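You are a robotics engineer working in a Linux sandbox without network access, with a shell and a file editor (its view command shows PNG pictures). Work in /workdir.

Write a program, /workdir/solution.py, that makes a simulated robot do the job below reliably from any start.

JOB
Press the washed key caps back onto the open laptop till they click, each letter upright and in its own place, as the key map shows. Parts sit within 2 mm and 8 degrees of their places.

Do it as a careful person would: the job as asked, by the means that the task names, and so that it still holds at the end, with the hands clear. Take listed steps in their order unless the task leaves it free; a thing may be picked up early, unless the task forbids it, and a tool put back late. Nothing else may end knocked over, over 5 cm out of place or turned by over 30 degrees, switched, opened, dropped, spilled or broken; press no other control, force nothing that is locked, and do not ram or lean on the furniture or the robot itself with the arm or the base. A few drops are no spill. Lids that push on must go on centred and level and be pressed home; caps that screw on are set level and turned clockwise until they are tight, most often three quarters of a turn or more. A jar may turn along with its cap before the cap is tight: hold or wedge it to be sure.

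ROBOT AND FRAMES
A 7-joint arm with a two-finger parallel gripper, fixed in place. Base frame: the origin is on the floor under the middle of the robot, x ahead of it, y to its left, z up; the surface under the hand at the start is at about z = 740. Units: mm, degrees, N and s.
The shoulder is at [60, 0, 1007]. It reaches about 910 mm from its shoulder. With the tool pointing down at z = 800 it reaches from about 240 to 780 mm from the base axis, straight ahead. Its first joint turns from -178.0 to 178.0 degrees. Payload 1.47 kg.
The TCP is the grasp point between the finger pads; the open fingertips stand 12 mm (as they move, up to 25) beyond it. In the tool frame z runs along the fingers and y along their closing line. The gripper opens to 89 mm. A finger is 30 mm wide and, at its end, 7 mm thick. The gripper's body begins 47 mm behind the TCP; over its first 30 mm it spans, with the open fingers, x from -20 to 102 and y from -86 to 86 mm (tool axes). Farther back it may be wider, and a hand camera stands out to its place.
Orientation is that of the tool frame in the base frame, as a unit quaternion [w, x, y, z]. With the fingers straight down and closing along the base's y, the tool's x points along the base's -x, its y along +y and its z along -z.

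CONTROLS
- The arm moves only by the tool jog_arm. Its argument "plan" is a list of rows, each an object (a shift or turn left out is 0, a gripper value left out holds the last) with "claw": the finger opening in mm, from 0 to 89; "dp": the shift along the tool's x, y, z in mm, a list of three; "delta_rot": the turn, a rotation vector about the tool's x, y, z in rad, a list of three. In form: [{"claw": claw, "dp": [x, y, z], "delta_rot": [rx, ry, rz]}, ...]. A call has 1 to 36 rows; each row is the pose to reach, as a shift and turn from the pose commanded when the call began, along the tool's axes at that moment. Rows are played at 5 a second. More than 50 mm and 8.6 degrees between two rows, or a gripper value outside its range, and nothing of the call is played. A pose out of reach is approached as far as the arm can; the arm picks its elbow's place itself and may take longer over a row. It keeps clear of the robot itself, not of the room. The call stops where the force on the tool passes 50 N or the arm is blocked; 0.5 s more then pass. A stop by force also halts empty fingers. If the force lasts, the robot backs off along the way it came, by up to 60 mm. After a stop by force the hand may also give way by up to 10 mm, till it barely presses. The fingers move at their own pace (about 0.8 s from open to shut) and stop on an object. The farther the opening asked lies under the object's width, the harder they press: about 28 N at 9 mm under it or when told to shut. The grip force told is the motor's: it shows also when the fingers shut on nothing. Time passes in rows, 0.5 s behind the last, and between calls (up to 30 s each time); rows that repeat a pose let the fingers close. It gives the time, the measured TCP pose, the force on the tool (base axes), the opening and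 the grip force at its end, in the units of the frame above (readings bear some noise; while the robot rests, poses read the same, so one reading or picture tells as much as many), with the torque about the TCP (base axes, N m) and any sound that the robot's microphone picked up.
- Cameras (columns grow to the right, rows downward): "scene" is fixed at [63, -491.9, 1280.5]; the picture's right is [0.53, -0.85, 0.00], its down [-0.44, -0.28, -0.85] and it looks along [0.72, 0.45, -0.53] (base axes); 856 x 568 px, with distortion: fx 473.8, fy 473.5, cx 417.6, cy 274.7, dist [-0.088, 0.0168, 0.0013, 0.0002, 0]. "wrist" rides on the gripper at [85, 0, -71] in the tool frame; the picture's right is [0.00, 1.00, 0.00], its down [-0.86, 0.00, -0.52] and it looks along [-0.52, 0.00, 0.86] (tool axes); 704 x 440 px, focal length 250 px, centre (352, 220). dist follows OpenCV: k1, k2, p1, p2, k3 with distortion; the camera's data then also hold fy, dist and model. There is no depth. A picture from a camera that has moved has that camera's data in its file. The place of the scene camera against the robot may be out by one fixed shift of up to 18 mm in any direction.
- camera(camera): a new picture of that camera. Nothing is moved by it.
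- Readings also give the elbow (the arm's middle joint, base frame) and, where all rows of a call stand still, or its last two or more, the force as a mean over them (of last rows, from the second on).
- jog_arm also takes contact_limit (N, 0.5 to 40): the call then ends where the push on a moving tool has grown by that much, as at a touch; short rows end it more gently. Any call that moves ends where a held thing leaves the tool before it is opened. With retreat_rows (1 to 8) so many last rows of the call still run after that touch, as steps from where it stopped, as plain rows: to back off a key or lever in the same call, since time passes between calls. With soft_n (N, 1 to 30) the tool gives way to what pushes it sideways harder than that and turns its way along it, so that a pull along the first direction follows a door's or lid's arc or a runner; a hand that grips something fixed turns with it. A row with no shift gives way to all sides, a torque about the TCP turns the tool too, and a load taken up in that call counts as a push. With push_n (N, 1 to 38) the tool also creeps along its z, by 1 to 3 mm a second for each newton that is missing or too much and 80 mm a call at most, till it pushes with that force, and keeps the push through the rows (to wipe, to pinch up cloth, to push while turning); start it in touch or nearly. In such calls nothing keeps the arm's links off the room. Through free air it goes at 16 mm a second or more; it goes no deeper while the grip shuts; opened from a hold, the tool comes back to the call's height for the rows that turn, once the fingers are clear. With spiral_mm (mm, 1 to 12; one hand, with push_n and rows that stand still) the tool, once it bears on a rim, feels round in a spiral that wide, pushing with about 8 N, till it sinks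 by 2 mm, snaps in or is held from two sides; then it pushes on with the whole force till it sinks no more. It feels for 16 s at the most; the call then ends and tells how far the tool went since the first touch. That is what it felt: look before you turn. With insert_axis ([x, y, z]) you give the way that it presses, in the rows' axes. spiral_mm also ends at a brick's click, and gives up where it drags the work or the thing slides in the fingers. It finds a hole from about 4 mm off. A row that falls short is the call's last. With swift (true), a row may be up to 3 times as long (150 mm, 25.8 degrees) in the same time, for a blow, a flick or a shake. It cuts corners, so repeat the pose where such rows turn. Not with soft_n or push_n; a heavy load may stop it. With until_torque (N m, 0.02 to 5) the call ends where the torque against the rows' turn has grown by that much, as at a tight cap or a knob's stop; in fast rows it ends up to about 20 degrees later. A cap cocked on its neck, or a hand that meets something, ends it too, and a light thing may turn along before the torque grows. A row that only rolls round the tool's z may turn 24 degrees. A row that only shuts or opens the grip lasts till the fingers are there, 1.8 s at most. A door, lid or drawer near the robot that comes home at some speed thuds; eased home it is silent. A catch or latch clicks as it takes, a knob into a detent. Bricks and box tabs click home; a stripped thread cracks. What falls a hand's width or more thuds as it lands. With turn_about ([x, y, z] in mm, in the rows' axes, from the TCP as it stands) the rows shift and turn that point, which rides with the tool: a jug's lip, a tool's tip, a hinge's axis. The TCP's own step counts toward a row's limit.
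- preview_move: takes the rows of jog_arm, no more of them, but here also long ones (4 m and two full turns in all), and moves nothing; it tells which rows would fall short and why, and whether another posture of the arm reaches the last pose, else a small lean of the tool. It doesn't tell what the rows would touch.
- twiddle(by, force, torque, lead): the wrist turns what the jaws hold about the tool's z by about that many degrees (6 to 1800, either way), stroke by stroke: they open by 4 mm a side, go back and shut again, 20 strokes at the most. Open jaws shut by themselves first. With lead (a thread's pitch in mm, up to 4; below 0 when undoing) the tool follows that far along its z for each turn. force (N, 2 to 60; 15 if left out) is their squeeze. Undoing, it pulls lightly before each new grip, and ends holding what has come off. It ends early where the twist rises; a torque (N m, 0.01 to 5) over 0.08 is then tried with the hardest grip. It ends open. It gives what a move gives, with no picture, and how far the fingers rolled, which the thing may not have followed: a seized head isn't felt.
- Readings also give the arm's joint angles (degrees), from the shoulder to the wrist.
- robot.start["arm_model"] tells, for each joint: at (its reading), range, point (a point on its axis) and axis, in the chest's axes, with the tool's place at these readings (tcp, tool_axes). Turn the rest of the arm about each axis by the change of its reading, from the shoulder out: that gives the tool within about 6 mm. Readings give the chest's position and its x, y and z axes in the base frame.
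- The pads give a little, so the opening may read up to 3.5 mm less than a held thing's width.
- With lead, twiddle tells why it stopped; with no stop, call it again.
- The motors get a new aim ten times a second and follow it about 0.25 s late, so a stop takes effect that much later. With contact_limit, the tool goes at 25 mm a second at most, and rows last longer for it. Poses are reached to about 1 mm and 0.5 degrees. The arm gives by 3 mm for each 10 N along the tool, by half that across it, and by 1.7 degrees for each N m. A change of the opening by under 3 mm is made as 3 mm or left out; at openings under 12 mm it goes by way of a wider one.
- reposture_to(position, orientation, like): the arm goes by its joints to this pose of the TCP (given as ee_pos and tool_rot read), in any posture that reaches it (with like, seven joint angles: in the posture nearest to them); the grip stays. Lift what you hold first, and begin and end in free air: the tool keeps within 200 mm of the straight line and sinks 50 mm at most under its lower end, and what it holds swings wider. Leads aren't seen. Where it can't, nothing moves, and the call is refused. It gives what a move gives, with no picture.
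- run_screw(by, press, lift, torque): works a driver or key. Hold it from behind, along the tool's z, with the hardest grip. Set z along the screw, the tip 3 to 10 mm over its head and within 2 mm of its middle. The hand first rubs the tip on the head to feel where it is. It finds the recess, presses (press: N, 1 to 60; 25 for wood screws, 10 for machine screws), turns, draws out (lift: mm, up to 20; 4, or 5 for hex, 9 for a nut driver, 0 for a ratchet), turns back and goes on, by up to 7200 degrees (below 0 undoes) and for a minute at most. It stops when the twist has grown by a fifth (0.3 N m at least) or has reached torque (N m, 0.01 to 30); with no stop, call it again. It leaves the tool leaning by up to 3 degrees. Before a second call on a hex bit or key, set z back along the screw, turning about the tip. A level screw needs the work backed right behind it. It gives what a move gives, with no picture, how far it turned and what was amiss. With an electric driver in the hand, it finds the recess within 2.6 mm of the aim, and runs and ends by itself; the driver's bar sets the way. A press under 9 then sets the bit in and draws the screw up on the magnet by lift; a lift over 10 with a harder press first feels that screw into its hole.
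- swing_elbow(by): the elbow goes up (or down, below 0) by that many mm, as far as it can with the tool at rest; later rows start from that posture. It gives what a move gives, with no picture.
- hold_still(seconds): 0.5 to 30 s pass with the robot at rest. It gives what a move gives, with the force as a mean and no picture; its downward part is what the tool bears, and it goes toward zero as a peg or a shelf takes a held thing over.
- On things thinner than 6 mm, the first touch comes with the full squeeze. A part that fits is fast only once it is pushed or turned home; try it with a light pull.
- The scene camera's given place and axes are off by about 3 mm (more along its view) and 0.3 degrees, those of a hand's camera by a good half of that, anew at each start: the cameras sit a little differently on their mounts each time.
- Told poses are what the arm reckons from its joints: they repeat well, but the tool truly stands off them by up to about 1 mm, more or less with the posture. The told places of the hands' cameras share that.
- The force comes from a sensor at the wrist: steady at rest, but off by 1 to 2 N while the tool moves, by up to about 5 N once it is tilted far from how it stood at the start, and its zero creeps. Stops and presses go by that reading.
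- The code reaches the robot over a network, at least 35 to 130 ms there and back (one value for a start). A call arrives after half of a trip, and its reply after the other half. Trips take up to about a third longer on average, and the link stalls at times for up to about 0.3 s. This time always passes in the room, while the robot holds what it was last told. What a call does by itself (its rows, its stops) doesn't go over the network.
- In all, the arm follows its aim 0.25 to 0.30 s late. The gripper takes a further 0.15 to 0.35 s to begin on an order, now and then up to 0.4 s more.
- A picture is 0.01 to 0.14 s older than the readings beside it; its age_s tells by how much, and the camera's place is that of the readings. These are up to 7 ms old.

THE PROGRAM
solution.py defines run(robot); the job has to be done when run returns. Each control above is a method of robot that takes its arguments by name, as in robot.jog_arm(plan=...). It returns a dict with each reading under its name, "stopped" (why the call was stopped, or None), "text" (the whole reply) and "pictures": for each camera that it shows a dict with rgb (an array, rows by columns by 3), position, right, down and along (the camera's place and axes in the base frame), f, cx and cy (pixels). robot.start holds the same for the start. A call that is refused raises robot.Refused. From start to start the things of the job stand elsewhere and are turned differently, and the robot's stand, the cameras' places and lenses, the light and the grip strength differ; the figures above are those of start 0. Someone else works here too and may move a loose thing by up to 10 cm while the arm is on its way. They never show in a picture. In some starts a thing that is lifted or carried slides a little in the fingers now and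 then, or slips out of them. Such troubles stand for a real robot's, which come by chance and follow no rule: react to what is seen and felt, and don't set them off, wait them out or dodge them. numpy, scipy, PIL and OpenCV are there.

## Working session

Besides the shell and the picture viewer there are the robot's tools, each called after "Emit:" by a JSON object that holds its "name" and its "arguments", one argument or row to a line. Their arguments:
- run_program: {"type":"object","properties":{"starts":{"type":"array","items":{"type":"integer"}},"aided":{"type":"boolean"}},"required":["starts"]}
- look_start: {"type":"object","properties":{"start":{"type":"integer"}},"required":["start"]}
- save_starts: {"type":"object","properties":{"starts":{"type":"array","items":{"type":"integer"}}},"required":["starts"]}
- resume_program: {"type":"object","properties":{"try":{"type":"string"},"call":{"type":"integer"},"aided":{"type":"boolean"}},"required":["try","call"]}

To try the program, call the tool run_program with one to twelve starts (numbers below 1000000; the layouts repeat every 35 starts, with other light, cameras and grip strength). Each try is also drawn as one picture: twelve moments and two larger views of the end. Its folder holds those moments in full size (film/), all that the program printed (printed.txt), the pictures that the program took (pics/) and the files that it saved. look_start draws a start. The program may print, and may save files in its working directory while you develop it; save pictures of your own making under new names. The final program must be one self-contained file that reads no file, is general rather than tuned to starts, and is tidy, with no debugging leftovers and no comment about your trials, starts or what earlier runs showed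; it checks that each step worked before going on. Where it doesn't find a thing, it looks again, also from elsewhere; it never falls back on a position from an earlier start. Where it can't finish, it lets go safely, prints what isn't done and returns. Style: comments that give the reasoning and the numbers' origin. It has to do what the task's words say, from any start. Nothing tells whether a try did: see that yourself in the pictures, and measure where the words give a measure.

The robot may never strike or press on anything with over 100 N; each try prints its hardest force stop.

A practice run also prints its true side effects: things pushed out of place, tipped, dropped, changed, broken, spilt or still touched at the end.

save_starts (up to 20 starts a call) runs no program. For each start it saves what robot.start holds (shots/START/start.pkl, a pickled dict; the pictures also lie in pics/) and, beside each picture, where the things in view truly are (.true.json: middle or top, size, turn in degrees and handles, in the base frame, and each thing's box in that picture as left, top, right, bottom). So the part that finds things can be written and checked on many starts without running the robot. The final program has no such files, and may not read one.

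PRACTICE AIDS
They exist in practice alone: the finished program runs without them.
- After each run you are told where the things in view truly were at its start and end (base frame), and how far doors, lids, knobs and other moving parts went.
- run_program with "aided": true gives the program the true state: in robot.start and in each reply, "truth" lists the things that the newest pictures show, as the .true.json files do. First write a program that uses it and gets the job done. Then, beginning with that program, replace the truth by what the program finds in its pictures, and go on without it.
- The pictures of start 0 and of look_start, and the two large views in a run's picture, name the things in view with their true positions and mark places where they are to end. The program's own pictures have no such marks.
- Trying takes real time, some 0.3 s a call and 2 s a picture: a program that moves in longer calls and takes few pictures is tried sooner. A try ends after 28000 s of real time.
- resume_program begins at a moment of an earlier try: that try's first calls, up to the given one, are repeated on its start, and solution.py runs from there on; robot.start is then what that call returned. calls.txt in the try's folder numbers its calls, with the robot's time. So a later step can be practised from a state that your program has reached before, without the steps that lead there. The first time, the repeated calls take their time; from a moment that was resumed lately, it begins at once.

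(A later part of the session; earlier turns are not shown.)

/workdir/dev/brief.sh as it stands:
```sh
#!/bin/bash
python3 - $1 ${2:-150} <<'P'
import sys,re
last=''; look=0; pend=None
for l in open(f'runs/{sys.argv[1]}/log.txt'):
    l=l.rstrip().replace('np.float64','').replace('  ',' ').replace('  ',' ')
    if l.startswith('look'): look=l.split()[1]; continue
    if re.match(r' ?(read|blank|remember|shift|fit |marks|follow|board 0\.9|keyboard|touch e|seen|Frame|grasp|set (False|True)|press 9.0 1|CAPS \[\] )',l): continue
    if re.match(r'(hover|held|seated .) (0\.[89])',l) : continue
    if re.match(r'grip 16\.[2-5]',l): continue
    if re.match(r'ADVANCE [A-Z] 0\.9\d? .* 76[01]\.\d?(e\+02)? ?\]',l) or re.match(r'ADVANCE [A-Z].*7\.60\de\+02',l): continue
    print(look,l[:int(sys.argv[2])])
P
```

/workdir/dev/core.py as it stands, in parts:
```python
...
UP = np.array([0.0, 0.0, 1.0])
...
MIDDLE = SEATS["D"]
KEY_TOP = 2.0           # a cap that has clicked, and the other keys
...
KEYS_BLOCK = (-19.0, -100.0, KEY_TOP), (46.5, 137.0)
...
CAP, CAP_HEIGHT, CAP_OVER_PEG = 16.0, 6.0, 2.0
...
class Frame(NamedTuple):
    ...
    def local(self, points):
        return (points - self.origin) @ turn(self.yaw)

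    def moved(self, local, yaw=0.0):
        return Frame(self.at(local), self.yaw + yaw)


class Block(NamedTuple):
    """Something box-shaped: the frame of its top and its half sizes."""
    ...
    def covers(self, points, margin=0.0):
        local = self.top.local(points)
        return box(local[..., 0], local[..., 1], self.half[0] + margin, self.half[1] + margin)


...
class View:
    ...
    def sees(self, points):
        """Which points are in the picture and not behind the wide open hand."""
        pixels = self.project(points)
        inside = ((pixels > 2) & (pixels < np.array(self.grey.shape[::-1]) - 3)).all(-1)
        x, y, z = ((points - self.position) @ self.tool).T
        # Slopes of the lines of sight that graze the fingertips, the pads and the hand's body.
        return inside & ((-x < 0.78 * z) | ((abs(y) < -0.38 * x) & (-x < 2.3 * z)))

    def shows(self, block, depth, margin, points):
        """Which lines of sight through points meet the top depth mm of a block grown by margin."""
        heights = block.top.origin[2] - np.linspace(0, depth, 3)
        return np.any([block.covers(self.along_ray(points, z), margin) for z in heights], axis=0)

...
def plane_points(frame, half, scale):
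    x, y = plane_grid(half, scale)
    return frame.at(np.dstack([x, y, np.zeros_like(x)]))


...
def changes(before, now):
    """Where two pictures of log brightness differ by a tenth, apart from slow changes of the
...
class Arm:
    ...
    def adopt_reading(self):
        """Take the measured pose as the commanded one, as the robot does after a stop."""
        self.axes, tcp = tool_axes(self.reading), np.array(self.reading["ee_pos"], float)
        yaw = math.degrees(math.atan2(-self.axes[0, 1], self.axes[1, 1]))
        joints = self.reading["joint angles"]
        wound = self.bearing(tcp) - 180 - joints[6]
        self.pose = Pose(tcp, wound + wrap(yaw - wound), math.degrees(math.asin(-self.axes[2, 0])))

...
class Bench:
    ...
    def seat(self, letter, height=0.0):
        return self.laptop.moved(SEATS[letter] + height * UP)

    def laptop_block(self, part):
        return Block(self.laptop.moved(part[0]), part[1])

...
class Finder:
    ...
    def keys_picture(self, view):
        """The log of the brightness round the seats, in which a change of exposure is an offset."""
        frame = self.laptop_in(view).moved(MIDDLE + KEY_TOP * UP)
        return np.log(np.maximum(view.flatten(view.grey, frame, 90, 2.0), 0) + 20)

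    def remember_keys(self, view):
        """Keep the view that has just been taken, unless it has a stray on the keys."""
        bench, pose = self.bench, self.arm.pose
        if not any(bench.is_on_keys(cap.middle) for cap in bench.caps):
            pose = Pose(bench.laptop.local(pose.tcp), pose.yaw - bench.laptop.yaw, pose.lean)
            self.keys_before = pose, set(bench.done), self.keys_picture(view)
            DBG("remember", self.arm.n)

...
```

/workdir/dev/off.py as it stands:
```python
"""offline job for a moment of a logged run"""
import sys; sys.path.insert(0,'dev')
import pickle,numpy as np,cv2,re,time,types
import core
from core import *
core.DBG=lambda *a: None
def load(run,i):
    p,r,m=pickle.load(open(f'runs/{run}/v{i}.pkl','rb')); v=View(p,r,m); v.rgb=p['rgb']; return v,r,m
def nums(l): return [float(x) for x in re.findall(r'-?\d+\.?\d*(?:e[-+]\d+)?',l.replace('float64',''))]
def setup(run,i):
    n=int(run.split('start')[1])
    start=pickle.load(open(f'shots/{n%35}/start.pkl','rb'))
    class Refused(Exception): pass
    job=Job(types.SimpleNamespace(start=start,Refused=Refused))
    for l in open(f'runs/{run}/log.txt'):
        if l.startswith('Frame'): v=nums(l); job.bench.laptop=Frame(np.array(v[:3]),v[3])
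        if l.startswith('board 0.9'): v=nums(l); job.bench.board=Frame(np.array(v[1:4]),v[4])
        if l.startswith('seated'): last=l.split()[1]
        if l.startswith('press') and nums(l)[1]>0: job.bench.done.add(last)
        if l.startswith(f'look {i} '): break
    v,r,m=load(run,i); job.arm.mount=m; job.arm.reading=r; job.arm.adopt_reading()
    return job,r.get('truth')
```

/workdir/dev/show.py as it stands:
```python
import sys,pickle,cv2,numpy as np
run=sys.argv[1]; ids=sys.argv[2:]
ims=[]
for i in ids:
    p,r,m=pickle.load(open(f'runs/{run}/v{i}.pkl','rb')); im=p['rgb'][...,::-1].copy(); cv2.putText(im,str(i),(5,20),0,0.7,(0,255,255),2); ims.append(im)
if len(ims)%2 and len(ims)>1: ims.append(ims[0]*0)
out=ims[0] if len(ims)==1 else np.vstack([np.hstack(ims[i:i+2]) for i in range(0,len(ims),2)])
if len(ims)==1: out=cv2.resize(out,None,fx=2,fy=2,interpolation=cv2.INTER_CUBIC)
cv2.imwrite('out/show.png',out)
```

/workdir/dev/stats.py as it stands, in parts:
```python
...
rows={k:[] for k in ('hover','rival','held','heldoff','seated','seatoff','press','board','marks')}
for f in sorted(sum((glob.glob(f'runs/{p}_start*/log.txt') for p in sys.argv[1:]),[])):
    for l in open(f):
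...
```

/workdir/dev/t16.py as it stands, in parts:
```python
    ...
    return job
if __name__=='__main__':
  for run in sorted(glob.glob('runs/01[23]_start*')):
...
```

View /workdir/out/a.png

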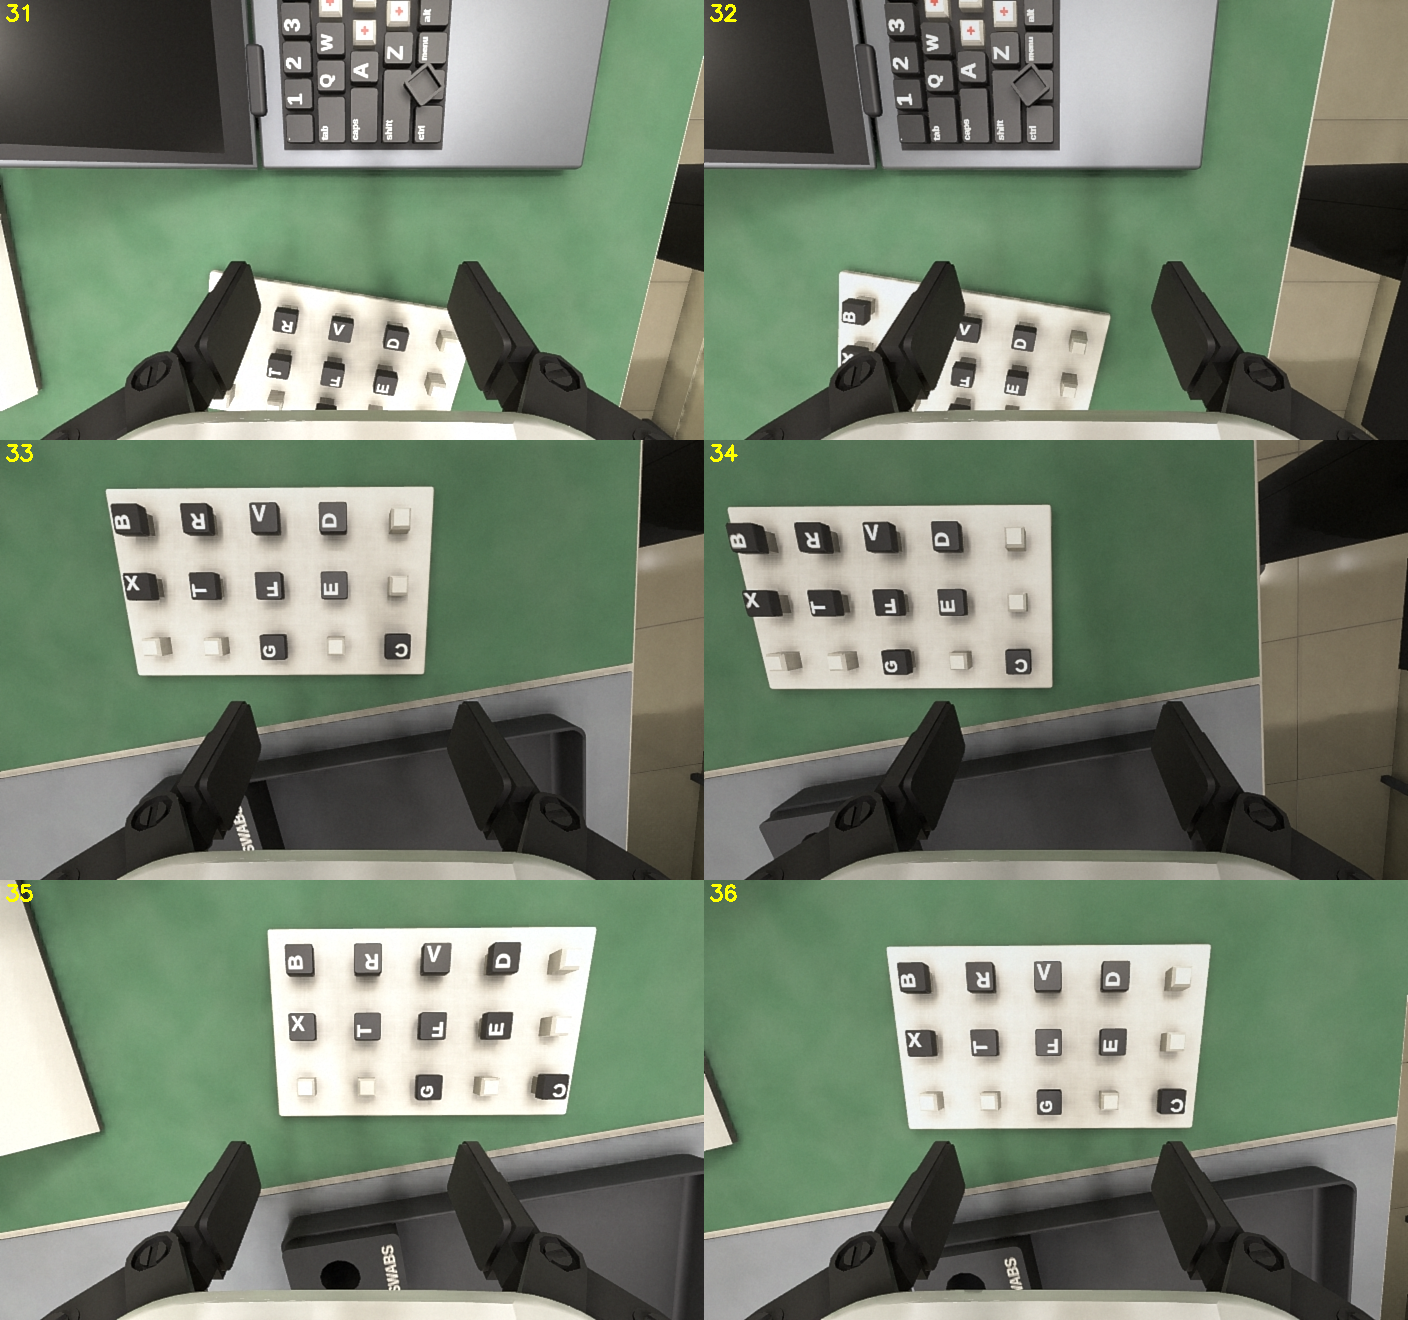

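View /workdir/out/show.png

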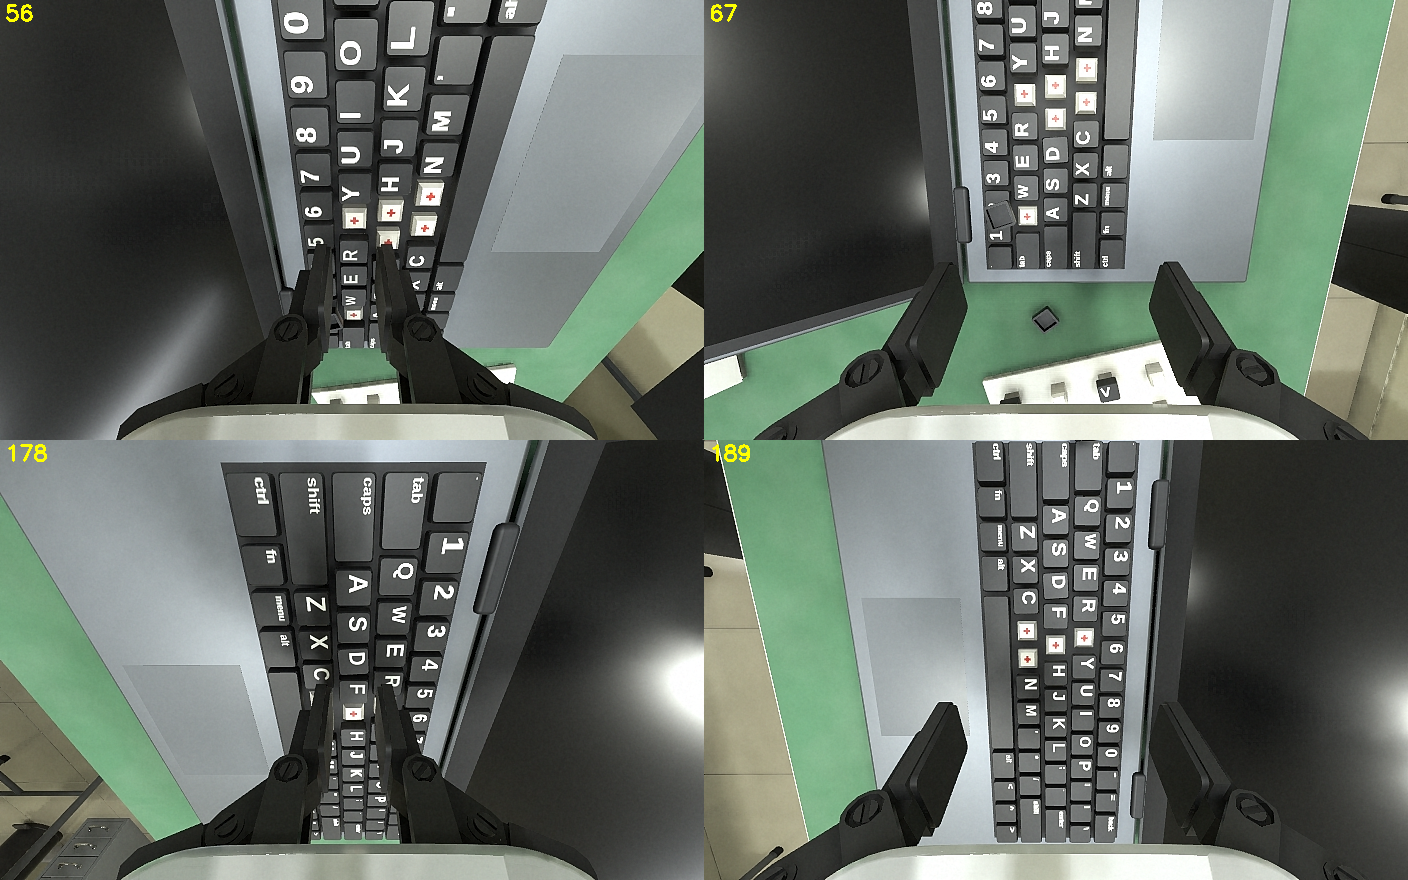

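```bash
cd /workdir && cat > dev/t23.py <<'E'
from off import *
import glob
# all survey_keys calls of some runs: difference pictures
def cases(run):
    ref=None; look=0
    for l in open(f'runs/{run}/log.txt'):
        if l.startswith('look'): look=int(l.split()[1])
        if l.startswith('remember'): ref=int(l.split()[1])
        if l.startswith('KEYS'): yield ref,look
def pics(run,a,b):
    job,_=setup(run,a); f=job.finder
    va,ra,_=load(run,a); before=f.keys_picture(va)
    job,truth=setup(run,b); f=job.finder
    vb,rb,_=load(run,b); now=f.keys_picture(vb)
    return job,va,vb,before,now,ra,rb
if __name__=='__main__':
    rows=[]
    for arg in sys.argv[1:]:
        run,a,b=arg.split(':'); a,b=int(a),int(b)
        job,va,vb,before,now,ra,rb=pics(run,a,b)
        print(arg,(vb.tcp-va.tcp).round(1),ra['joint angles'],rb['joint angles'])
        n=lambda x:np.clip((x-3.2)/2.4*255,0,255).astype(np.uint8)
        ch=changes(before,now)
        d=np.clip(128+(now-before)*300,0,255).astype(np.uint8)
        rows.append(np.hstack([n(before),n(now),d,ch.astype(np.uint8)*255])[50:-50])
    cv2.imwrite('out/show.png',np.vstack(rows))
E
python3 dev/t23.py 021_start37:57:67 021_start37:57:122 021_start37:179:189 021_start39:25:58 021_start35:100:120
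```

```text
021_start37:57:67 [ 0.3 -0.7 -0.3] [19.5, 28.9, -26.1, 107.8, -10.8, 45.1, 94.0] [23.4, 30.0, -30.6, 107.9, -7.3, 44.7, 91.5]
021_start37:57:122 [0.4 0.2 0.3] [19.5, 28.9, -26.1, 107.8, -10.8, 45.1, 94.0] [7.7, 27.0, -12.9, 107.4, -19.6, 46.6, 99.7]
021_start37:179:189 [ 0.5 -0.4  0.2] [-53.4, 47.1, 34.2, 80.2, -6.9, 67.5, -113.6] [-37.9, 42.8, 11.8, 79.5, 10.1, 68.4, -123.2]
021_start39:25:58 [-20.4  45.8  33. ] [-3.3, 27.1, -13.0, 111.3, 8.8, 42.3, 68.8] [16.7, 19.5, -22.3, 119.7, -18.9, 42.4, 99.7]
021_start35:100:120 [ 0.3 -0.2 -0.3] [-22.3, 17.4, -2.6, 119.8, 8.7, 34.1, -31.6] [-10.2, 18.1, -15.2, 119.5, 15.6, 34.9, -36.5]
```

View /workdir/out/show.png

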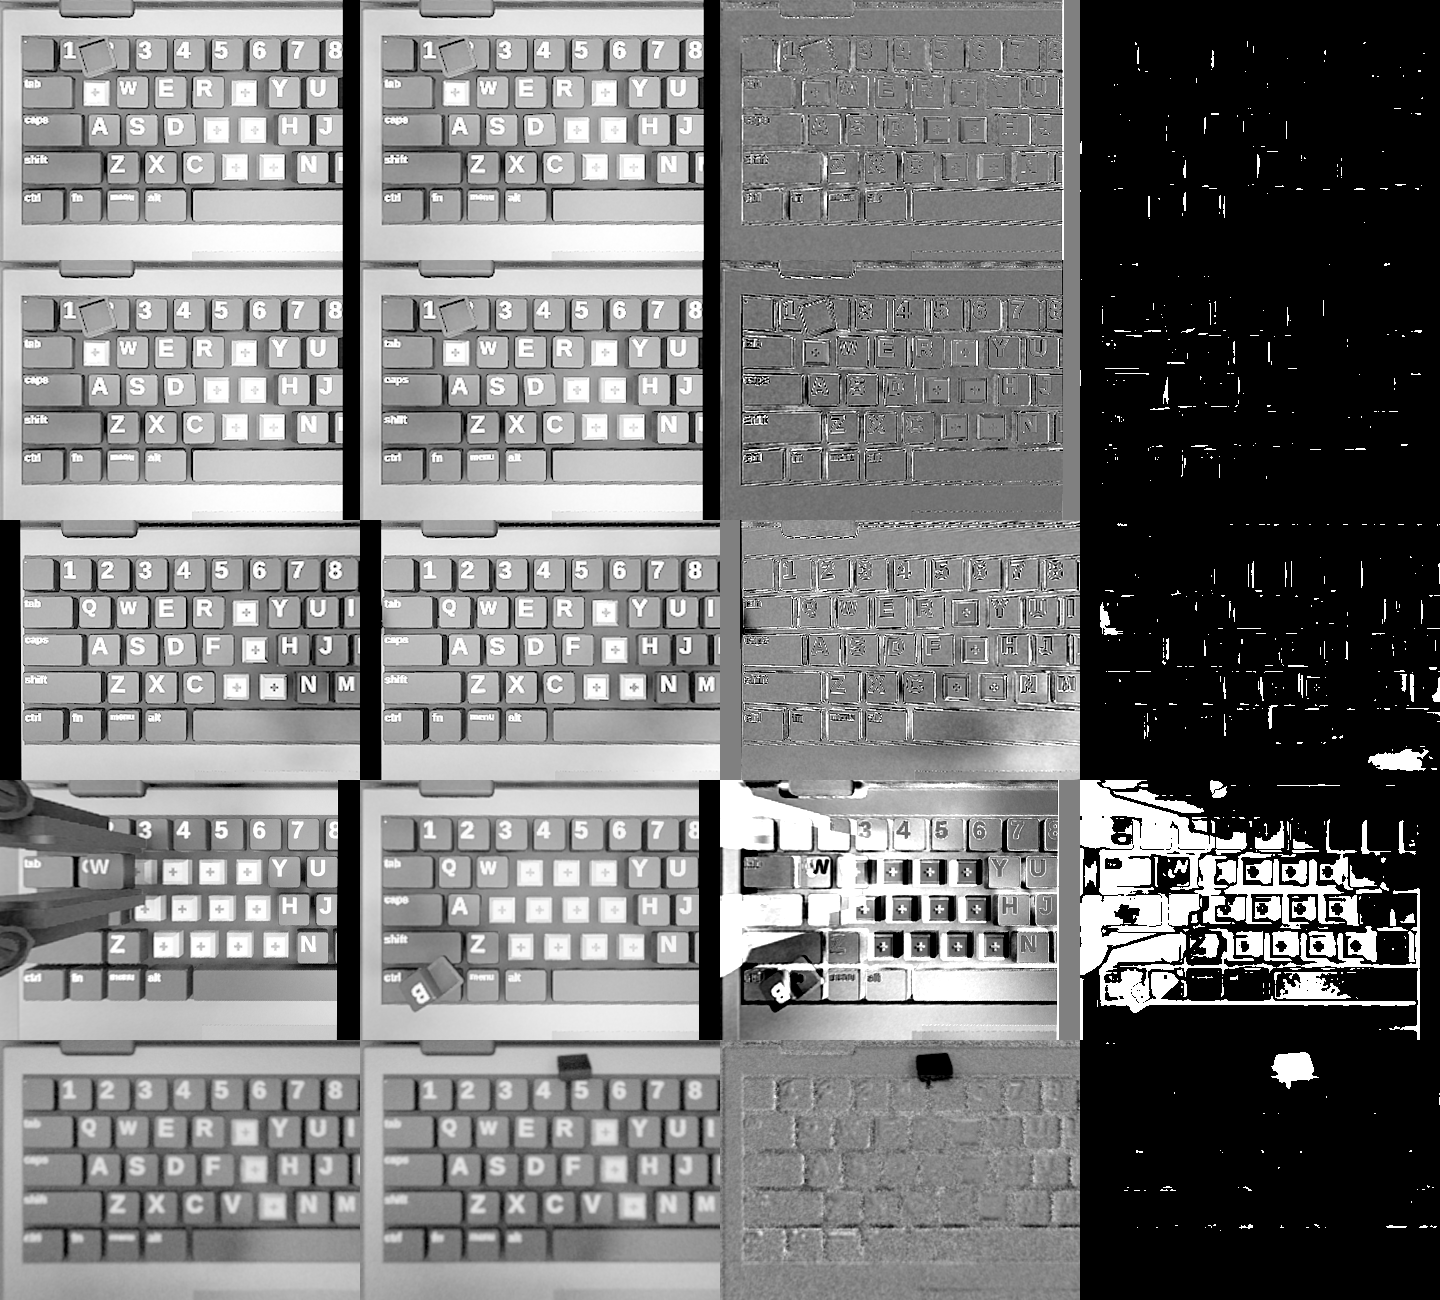

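```bash
cd /workdir && cat > dev/t24.py <<'E'
from t23 import *
import os
def strays(job,truth):
    out=[]
    for t in truth or []:
        if 'cap' in t['name']:
            c=np.array(t['centre']); l=job.bench.laptop.local(c)
            if job.bench.laptop_block(KEYS_BLOCK).covers(c,12) and (t['tilt']>1 or abs(l[2]+1.3)>0.7): out.append((c,t['tilt']))
    return out
if not os.path.exists('out/keys.pkl') or len(sys.argv)>1:
    data=[]
    for run in sorted(sum((glob.glob(f'runs/{p}_start*') for p in sys.argv[1:]),[])):
        run=run[5:]
        seen=set()
        for a,b in cases(run):
            job,va,vb,before,now,ra,rb=pics(run,a,b); bench=job.bench
            ja,_=setup(run,a)
            sa,sb=strays(job,ra['truth']),strays(job,rb['truth'])
            key=(a,tuple(tuple(c) for c,_ in sb))
            if sum(k==key for k in seen)>0 and b%3: continue
            seen.add(key)
            points=plane_points(bench.laptop.moved(MIDDLE+KEY_TOP*UP),90,2.0)
            ok=vb.sees(points)&bench.laptop_block(KEYS_BLOCK).covers(points,CAP/2)
            for k in bench.done-ja.bench.done: ok&=~vb.shows(Block(bench.seat(k,KEY_TOP),(8,8)),6,4,points)
            new=[(c,t) for c,t in sb if not any(np.linalg.norm(c-d)<6 for d,_ in sa)]
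            far=np.ones(ok.shape,bool)
            for c,_ in sa+sb: far&=np.linalg.norm(points[...,:2]-c[:2],axis=-1)>30
            near=[(np.linalg.norm(points[...,:2]-c[:2],axis=-1)<9,t,bench.laptop.local(c).round()) for c,t in new]
            data.append((run,a,b,before.astype(np.float32),now.astype(np.float32),ok,far,near))
    pickle.dump(data,open('out/keys.pkl','wb'))
data=pickle.load(open('out/keys.pkl','rb'))
def hp(p,s): return cv2.GaussianBlur(p,(0,0),0.8)-cv2.GaussianBlur(p,(0,0),s)
def A(before,now): return changes(before,now)
def mk(s,th,op):
    def f(before,now):
        d=now-before
        slow=cv2.medianBlur(np.clip(128+(d-np.median(d))*150,0,255).astype(np.uint8),s).astype(np.float32)
        now=now-((slow-128)/150+np.median(d))
        before,now=(cv2.GaussianBlur(p,(0,0),0.8) for p in (before,now)); near=np.ones((3,3))
        c=((now>cv2.dilate(before,near)+th)|(now<cv2.erode(before,near)-th)).astype(np.uint8)
        return cv2.morphologyEx(c,cv2.MORPH_OPEN,np.ones((op,op)))>0
    return f
def mk2(s,th,op):
    def f(before,now):
        before,now=hp(before,s),hp(now,s); near=np.ones((3,3))
        c=((now>cv2.dilate(before,near)+th)|(now<cv2.erode(before,near)-th)).astype(np.uint8)
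        return cv2.morphologyEx(c,cv2.MORPH_OPEN,np.ones((op,op)))>0
    return f
def mk3(s,th,blur):
    def f(before,now):
        d=now-before
        return abs(cv2.GaussianBlur(d,(0,0),blur)-cv2.GaussianBlur(d,(0,0),s))>th
    return f
V={'old':A,'m41':mk(41,0.1,3),'m31':mk(31,0.1,2),'m41b':mk(41,0.15,2),'h6':mk2(6,0.1,2),'h6b':mk2(6,0.07,3),'h10':mk2(10,0.1,3),'d':mk3(8,0.1,2.0),'d2':mk3(6,0.12,1.5)}
print(' '*34,list(V))
neg=[];pos=[]
for run,a,b,before,now,ok,far,near in data:
    areas=[cv2.boxFilter((f(before,now)&ok).astype(np.float32),-1,(41,41),normalize=False)/4 for f in V.values()]
    neg.append([x[far].max() for x in areas])
    for m,t,l in near:
        pos.append([x[m].max() for x in areas]); print(run,a,b,t,l,np.round(pos[-1]))
print('neg',len(neg)); print(np.sort(neg,0)[-5:].round()); print('pos'); print(np.sort(pos,0)[:8].round())
E
python3 dev/t24.py 021
```

```text
                                   ['old', 'm41', 'm31', 'm41b', 'h6', 'h6b', 'h10', 'd', 'd2']
021_start35 100 120 134 [ 33. -60.   1.] [197. 172. 156. 171. 133. 131. 135. 171. 134.]
021_start36 28 63 0 [-19. -24.   6.] [258. 190. 190. 182. 166. 154. 157. 254. 214.]
021_start36 28 63 0 [-18. -24.  -0.] [258. 190. 190. 182. 166. 154. 157. 254. 214.]
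021_start36 28 72 0 [-19. -24.   6.] [264. 188. 181. 172. 162. 157. 153. 235. 203.]
021_start36 28 72 0 [-18. -24.  -0.] [264. 188. 181. 172. 162. 157. 153. 235. 203.]
021_start36 28 122 22 [-21. -21.   4.] [228. 196. 200. 190. 196. 200. 200. 257. 228.]
021_start36 28 222 22 [-21. -21.   4.] [219. 192. 195. 189. 194. 204. 192. 252. 226.]
021_start36 28 222 90 [-43. -44.  10.] [20. 16. 22. 19. 25. 27. 19. 29. 26.]
021_start36 28 255 22 [-21. -21.   4.] [219. 199. 196. 190. 188. 196. 189. 249. 221.]
021_start36 28 255 90 [-43. -44.  10.] [10.  9. 12. 10. 12. 11.  8. 17. 15.]
021_start36 28 313 0 [-18. -25.   5.] [171. 146. 153. 143. 145. 148. 142. 176. 168.]
021_start36 28 423 0 [-18. -23.   5.] [197. 171. 151. 154. 124. 136. 154. 222. 178.]
021_start36 28 456 0 [-18. -23.   5.] [198. 167. 152. 152. 124. 144. 148. 222. 176.]
021_start36 28 504 0 [-18. -25.   5.] [164. 146. 155. 144. 145. 150. 140. 174. 171.]
021_start36 28 537 0 [-18. -25.   5.] [162. 145. 152. 138. 140. 144. 135. 171. 168.]
021_start36 28 689 0 [-18. -24.   5.] [178. 142. 143. 128. 136. 138. 137. 180. 164.]
021_start37 179 189 137 [-2. 44.  0.] [46. 32. 42. 32.  2.  6.  6. 54. 27.]
021_start37 179 198 137 [-2. 44.  0.] [42. 32. 40. 34. 15. 23. 17. 64. 46.]
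021_start37 179 209 140 [-5. 43.  0.] [60. 54. 60. 55. 30. 32. 25. 76. 58.]
021_start38 57 77 153 [ -5. -62.   3.] [292. 199. 184. 183. 244. 258. 240. 313. 281.]
021_start39 27 58 180 [-52.   6.   5.] [290. 240. 219. 209. 216. 226. 252. 321. 264.]
021_start39 27 58 25 [-57.  15.   9.] [293. 240. 219. 209. 216. 227. 255. 325. 264.]
021_start40 83 93 145 [ 33. -80.   1.] [199. 169. 156. 164. 146. 144. 166. 223. 172.]
neg 33
[[ 67.  38.  47.  30.  32.  32.  24.  79.  68.]
 [ 92.  40.  49.  34.  33.  33.  27.  80.  75.]
 [ 94.  42.  51.  36.  40.  39.  37.  83.  78.]
 [126.  48.  56.  36.  47.  54.  44.  86.  80.]
 [159. 141. 153. 130. 133. 139. 140. 164. 162.]]
pos
[[ 10.   9.  12.  10.   2.   6.   6.  17.  15.]
 [ 20.  16.  22.  19.  12.  11.   8.  29.  26.]
 [ 42.  32.  40.  32.  15.  23.  17.  54.  27.]
 [ 46.  32.  42.  34.  25.  27.  19.  64.  46.]
 [ 60.  54.  60.  55.  30.  32.  25.  76.  58.]
 [162. 142. 143. 128. 124. 131. 135. 171. 134.]
 [164. 145. 151. 138. 124. 136. 135. 171. 164.]
 [171. 146. 152. 143. 133. 138. 137. 174. 168.]]
```

```bash
cd /workdir && for r in 36 38 40; do echo "=== $r"; dev/brief.sh 021_start$r 150 | grep -v "TURN\|^[0-9]* ADVANCE [A-Z]" | head -48; done | cut -c1-150
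```

```text
=== 36
12 TROUBLE the cap does not sit in the fingers as it did
20 CAPS [('Q', 0.98, [631.0, -174.0, 766.0])] 15 15
29 INJECT Z keys [-38. 39. 29.] 35
29  LANDED [-22. -23. -0.] board [ 5. -172. 3.] tilt 27 yaw -100.0
29 TROUBLE injected drop
37 CAPS [('Z', 0.97, [607.0, -197.0, 765.0])] 13 13
39 GRAB -44 askew 0 lean 0.0 hold [ 0. 0. 25.1] opening 28 edge [-24.4 -22.1 2.7]
39 grip 12.9 1.2 [1.4 0.2 1.6] [2.1, -0.1, 1.0]
39 TROUBLE the fingers did not get the cap
47 CAPS [('Z', 0.98, [612.0, -198.0, 766.0])] 13 13
54 TROUBLE the cap does not lie on its seat
63 KEYS 36 [-23. -29. 2.]
63  on keys [-26.1 -31.9 8. ] [11.3 27.9] 47
63 CAPS [('S', 0.95, [612.0, -198.0, 771.0]), ('', 0.3, [605.0, -207.0, 769.0])] 12 12
63 ADVANCE 0.3 [ 604.9 -206.6 769.2] 47 [20. 27.9]
63 GRAB -51 askew 0 lean 0.0 hold [12. 0. 22.2] opening 40 edge [-34.4 -40.6 2.7]
63 grip 11.8 0.1 [-0.2 0.6 -0.2] [-0.2, 0.0, -0.1]
63 TROUBLE the fingers did not get the cap
72 KEYS 42 [-23. -29. 2.]
72  on keys [-23.5 -35.7 8. ] [ 7.2 21.8] 70
96 CAPS [('', 0.3, [608.0, -210.0, 769.0]), ('S', 0.96, [612.0, -199.0, 769.0])] 12 12
99 press 9.0 2 [1.08 0.15 1.05] [-0.5, 0.4, 0.7] snap
113 INJECT R keys [ 0. 27. 15.] 35
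113  LANDED [-16. 83. -14.] board [ 0. -66. -11.] tilt 29 yaw 85.0
113  LANDED [-21. -21. 4.] board [ 6. -170. 7.] tilt 22 yaw -90.0
113  LANDED [-18. -24. -1.] board [ 10. -173. 2.] tilt 0 yaw -90.0
113 TROUBLE injected drop
122 KEYS 126 [ -63. -124. 2.]
122  on keys [ -59.3 -118.9 8. ] [26.5 25. ] 0
122 CAPS [('S', 0.95, [608.0, -195.0, 769.0]), ('R', 0.98, [614.0, -93.0, 750.0]), ('', 0.3, [572.0, -294.0, 769.0])] 8 8
122 ADVANCE 0.3 [ 572. -293.6 769.2] 0 [26.5 25. ]
122 GRAB -57 askew 0 lean 0.0 hold [ 0. 0. 22.2] opening 39 edge [ -59.3 -118.9 2.7]
122 grip 11.8 0.0 [-0.3 -0.2 0.4] [-0.3, -0.3, -0.4]
122 TROUBLE the fingers did not get the cap
131 KEYS 231 [-23. -20. 2.]
131  on keys [-22.7 -21.4 8. ] [20. 19.5] 0
155 CAPS [('R', 0.97, [614.0, -93.0, 750.0]), ('S', 0.98, [609.0, -195.0, 768.0])] 7 8
157 GRAB -50 askew 0 lean -15.0 hold [-11.5 -0. 23. ] opening 28 edge [-16.5 84.8 -19.2]
157 set down True [-110.1 13.2 -4.7]
166 KEYS 232 [-23. -20. 2.]
166  on keys [-22.7 -21.2 8. ] [20. 20.] 0
190 CAPS [('R', 0.99, [521.0, -161.0, 760.0]), ('S', 0.98, [609.0, -195.0, 769.0])] 7 8
213 INJECT B keys [-39. 10. 29.] 35
213  LANDED [-21. -21. 4.] board [ 7. -169. 7.] tilt 22 yaw -93.0
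213  LANDED [-18. -24. -1.] board [ 10. -172. 2.] tilt 0 yaw -90.0
213  LANDED [-43. -44. 10.] board [ -13. -195. 13.] tilt 90 yaw 60.0
213 TROUBLE injected drop
222 KEYS 67 [ -38. -119. 2.]
=== 38
6 board 0.86 [521. -9.1 758. ] -2.4 [ True True True True]
11 grip 16.6 15.8 [-0.5 -0.1 0.4] [0.2, -0.1, 0.0]
15 grip 16.6 15.6 [-0.2 0.3 0.5] [0.3, -0.2, -0.3]
19 grip 16.6 15.5 [-0.3 0. 0.2] [0.3, -0.1, 0.0]
23 grip 16.6 15.9 [-0.1 -0.2 -0.3] [0.1, 0.0, 0.1]
23 INJECT W keys [ -3. -12. 24.] -45
23  LANDED [ 37. -35. -4.] board [ 156. -195. -1.] tilt 0 yaw 82.0
23 TROUBLE injected drop
25 board 0.89 [521.2 -8.8 758. ] -2.5 [ True True True True]
31 CAPS [('W', 0.96, [669.0, -212.0, 760.0])] 12 12
33 TROUBLE the fingers have no room beside the cap
35 board 0.89 [521.1 -8.6 758. ] -2.5 [ True True True True]
41 CAPS [('W', 0.96, [669.0, -213.0, 761.0])] 12 12
42 grip 16.6 15.8 [-0.1 0.2 0.1] [0.0, 0.1, -0.1]
46 grip 16.6 15.7 [-0.3 0.2 0.2] [0.1, 0.2, -0.2]
50 grip 16.6 15.7 [0.8 0.7 0.1] [-0.1, 0.0, 0.0]
54 grip 16.6 16.2 [ 0.1 -0.3 0.3] [-0.3, 0.1, -0.3]
58 grip 16.6 16.0 [-0.9 -0.4 0.4] [-0.1, 0.2, -0.1]
58 INJECT C keys [-40. -25. 26.] 35
58  LANDED [ 37. -35. -4.] board [ 157. -196. -1.] tilt 0 yaw 82.0
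58  LANDED [ -5. -62. 3.] board [ 116. -225. 6.] tilt 153 yaw 102.0
58 TROUBLE injected drop
60 board 0.89 [521.2 -8.6 758. ] -2.5 [ True True True True]
66 CAPS [('W', 0.96, [670.0, -212.0, 760.0]), ('', 0.49, [478.0, -12.0, 764.0])] 8 8
68 TROUBLE no cap is there after all
77 KEYS 292 [ -5. -62. 2.]
77  on keys [ -3.4 -59.8 8. ] [25.8 26. ] 14
81 CAPS [('', 0.3, [629.0, -236.0, 769.0]), ('W', 0.97, [669.0, -212.0, 761.0])] 8 8
81 ADVANCE 0.3 [ 628.6 -236.1 769.1] 14 [25.8 26. ]
81 GRAB -57 askew 0 lean 0.0 hold [ 0. 0. 22.2] opening 38 edge [ -3.4 -59.8 2.7]
81 grip 17.3 16.0 [ 0.9 -0.4 -0.6] [-0.1, -0.1, -0.2]
81 set down True [-109.9 9.9 -1.1]
90 KEYS 49 [ -38. -127. 2.]
90  on keys [ -39.7 -120.5 8. ] [20.4 18.8] 11
90 CAPS [('', 0.49, [525.0, -165.0, 760.0]), ('', 0.3, [592.0, -297.0, 769.0])] 8 8
90 ADVANCE 0.3 [ 592.2 -296.6 769.1] 11 [20.4 20. ]
90 GRAB -57 askew 0 lean 0.0 hold [ 0. 0. 22.2] opening 32 edge [ -39.7 -120.5 2.7]
90 grip 11.9 0.2 [-0.2 0. 0.2] [0.0, 0.0, -0.3]
90 TROUBLE the fingers did not get the cap
92 board 0.89 [521. -9.1 758. ] -2.5 [ True True True True]
99 KEYS 56 [ -38. -127. 2.]
99  on keys [ -41.9 -118.2 8. ] [24.8 16.3] 35
103 CAPS [('', 0.3, [590.0, -294.0, 769.0]), ('W', 0.97, [669.0, -212.0, 761.0]), ('', 0.44, [525.0, -165.0, 760.0])] 9 8
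105 ADVANCE 0.49 [ 524.7 -165.4 760.4] 8 [16.5 17. ]
105 GRAB -57 askew 0 lean 0.0 hold [ 0. 0. 22.2] opening 28 edge [-107.4 10.6 -6. ]
105 grip 16.6 18.5 [-0. -0.2 0. ] [-0.2, 0.0, -0.2]
105 set down True [-69.9 203.9 -2.8]
105 grip 16.6 16.4 [ 0.2 -0.5 0.6] [0.7, -0.4, 0.0]
=== 40
15 INJECT A keys [-14. 11. 28.] 35
15  LANDED [-75. 62. -18.] board [ 15. -132. -15.] tilt 180 yaw -101.0
15 TROUBLE injected drop
23 CAPS [('', 0.46, [557.0, -62.0, 746.0])] 14 14
25 ADVANCE 0.49 [557.2 -63.2 746.5] 81 [17.7 17.7]
25 GRAB -51 askew 0 lean 0.0 hold [12. 0. 22.2] opening 30 edge [-72.7 73.9 -19.9]
25 set down True [-107.9 22. -6.3]
33 CAPS [('', 0.49, [522.0, -115.0, 760.0])] 14 14
35 ADVANCE 0.49 [ 522.1 -115.2 760.4] 80 [16.9 16.6]
35 GRAB -57 askew 0 lean 0.0 hold [ 0. 0. 22.2] opening 29 edge [-109.8 10.1 -6. ]
35 set down True [-34.3 239.5 -2.1]
35 set down True [-33.3 226.6 -8.8]
35 set down True [-32.8 227.6 -14.8]
64 grip 16.6 16.7 [ 0.2 0.4 -0.4] [0.9, 1.0, 0.9]
84 INJECT T keys [ -2. -71. 18.] -50
84  LANDED [ 33. -80. 1.] board [ 101. -288. 4.] tilt 145 yaw 77.0
84 TROUBLE injected drop
93 KEYS 199 [ 31. -78. 2.]
93  on keys [ 27.7 -76.9 8. ] [23. 14.] 90
93 CAPS [('', 0.3, [660.0, -202.0, 769.0])] 4 4
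93 ADVANCE 0.3 [ 659.5 -202.2 769.1] 90 [23. 20.]
93 GRAB -52 askew 0 lean 0.0 hold [ 9. -0. 22.2] opening 35 edge [ 18.7 -76.9 2.7]
93 grip 17.3 17.2 [-0. 0. -0.1] [0.1, 1.1, 0.5]
93 set down True [-118.4 8.4 2. ]
101 CAPS [('', 0.49, [524.0, -116.0, 760.0]), ('', 0.47, [476.0, 100.0, 764.0])] 5 4
103 ADVANCE 0.49 [ 524.2 -116. 760.4] 85 [16.8 16.4]
103 GRAB -57 askew 0 lean 0.0 hold [ 0. 0. 22.2] opening 28 edge [-107.6 9.3 -6. ]
103 set down True [-102.7 152.5 -2.4]
103 set down True [-100.2 139.7 -8.7]
103 set down True [-101. 141. -14.6]
120 INJECT B keys [-44. -9. 24.] -35
120  LANDED [-54. -81. 5.] board [ 15. -276. 8.] tilt 180 yaw -80.0
120 TROUBLE injected drop
128 CAPS [('', 0.42, [358.0, 19.0, 746.0]), ('', 0.47, [476.0, 100.0, 764.0]), ('', 0.49, [480.0, 64.0, 764.0]), ('', 0.46, [518.0, 69.0, 764.0]), (''
130 TROUBLE no cap is there after all
138 CAPS [('', 0.42, [358.0, 20.0, 746.0]), ('', 0.45, [518.0, 68.0, 764.0]), ('', 0.42, [555.0, 72.0, 764.0]), ('', 0.41, [560.0, 39.0, 764.0])] 5 2
140 TROUBLE no cap is there after all
148 CAPS [('', 0.42, [549.0, 108.0, 764.0]), ('', 0.42, [555.0, 73.0, 764.0])] 3 2
150 TROUBLE no cap is there after all
158 CAPS [('', 0.46, [486.0, 30.0, 764.0]), ('', 0.42, [549.0, 108.0, 764.0]), ('', 0.42, [554.0, 74.0, 764.0])] 4 2
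160 TROUBLE no cap is there after all
168 CAPS [('', 0.43, [479.0, 67.0, 764.0]), ('', 0.42, [510.0, 107.0, 764.0]), ('', 0.4, [516.0, 71.0, 764.0]), ('', 0.47, [475.0, 100.0, 764.0]), (''
170 TROUBLE no cap is there after all
178 CAPS [('', 0.36, [609.0, 118.0, 752.0]), ('', 0.42, [360.0, 19.0, 746.0]), ('', 0.42, [554.0, 73.0, 764.0]), ('', 0.43, [452.0, 60.0, 764.0])] 5 2
180 GRAB -40 askew 0 lean 0.0 hold [-3. 0. 20.5] opening 28 edge [-33.9 236.6 -8.1]
180 set down True [-108.9 6.4 -6.5]
188 CAPS [('A', 0.95, [523.0, -116.0, 760.0]), ('', 0.46, [518.0, 68.0, 764.0]), ('', 0.42, [554.0, 73.0, 764.0]), ('', 0.41, [560.0, 38.0, 764.0]), (
196 TROUBLE no cap is there after all
```

```bash
cd /workdir && python3 dev/show.py 021_start40 122 125 127 129; cp out/show.png out/a.png;  python3 dev/show.py 021_start38 6 7 33 5; grep -n "look 12[5-8] " -A9 runs/021_start40/log.txt | grep -v read | head -40; for r in runs/021*; do grep -h "^board" $r/log.txt | awk '{print $2}' | sort -n | sed -n '1p;$p' | tr '\n' ' '; echo $r; done
```

```text
806:look 125 1043
807:look 126 1046
808-  blank [-272.5  145.5  -14.6] [12.9 24.5] 41 0.4 -2.2 0.23 0.38
809-  blank [-274.2  144.7  -14.6] [18.2 10.5] 28 0.4 -2.2 0.25 0.42
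810-  blank [-156.3  224.9    2.9] [18.7  9.7] 60 1.49 -7.6 0.56 0.47
811-  blank [-160.   222.2    2.9] [17.7 11.2] 84 1.49 -7.6 0.38 0.44
812-  blank [-151.5  189.6    2.9] [16.4  9.1] 53 0.54 -8.0 0.57 0.49
813-  blank [-155.1  188.6    2.9] [16.6 11.1] 62 0.54 -8.0 0.4 0.44
814-  blank [-114.3  193.9    2.9] [16.8  9.6] 62 0.57 -7.7 0.44 0.46
815-  blank [-117.8  192.9    2.9] [12.5 15.4] 0 0.57 -7.7 0.4 0.4
816-  blank [-77.5 198.6   2.9] [16.7 10.4] 68 0.34 -6.9 0.42 0.42
--
818:look 127 1051
819:look 128 1054
822-CAPS [('', 0.42, [358.0, 19.0, 746.0]), ('', 0.47, [476.0, 100.0, 764.0]), ('', 0.49, [480.0, 64.0, 764.0]), ('', 0.46, [518.0, 69.0, 764.0]), ('', 0.42, [554.0, 73.0, 764.0])] 6 2
823-look 129 1059
824-look 130 1061
825-TROUBLE no cap is there after all
826-look 131 1068
827-marks 15
828-fit [-0.053, -0.082, 0.0, 0.023, -0.063, 0.001, 0.172, 0.0, 0.0, 0.0]
0.98 0.99 runs/021_start35
0.98 1.0 runs/021_start36
0.99 0.99 runs/021_start37
0.86 0.93 runs/021_start38
0.97 0.98 runs/021_start39
0.91 0.96 runs/021_start40
```

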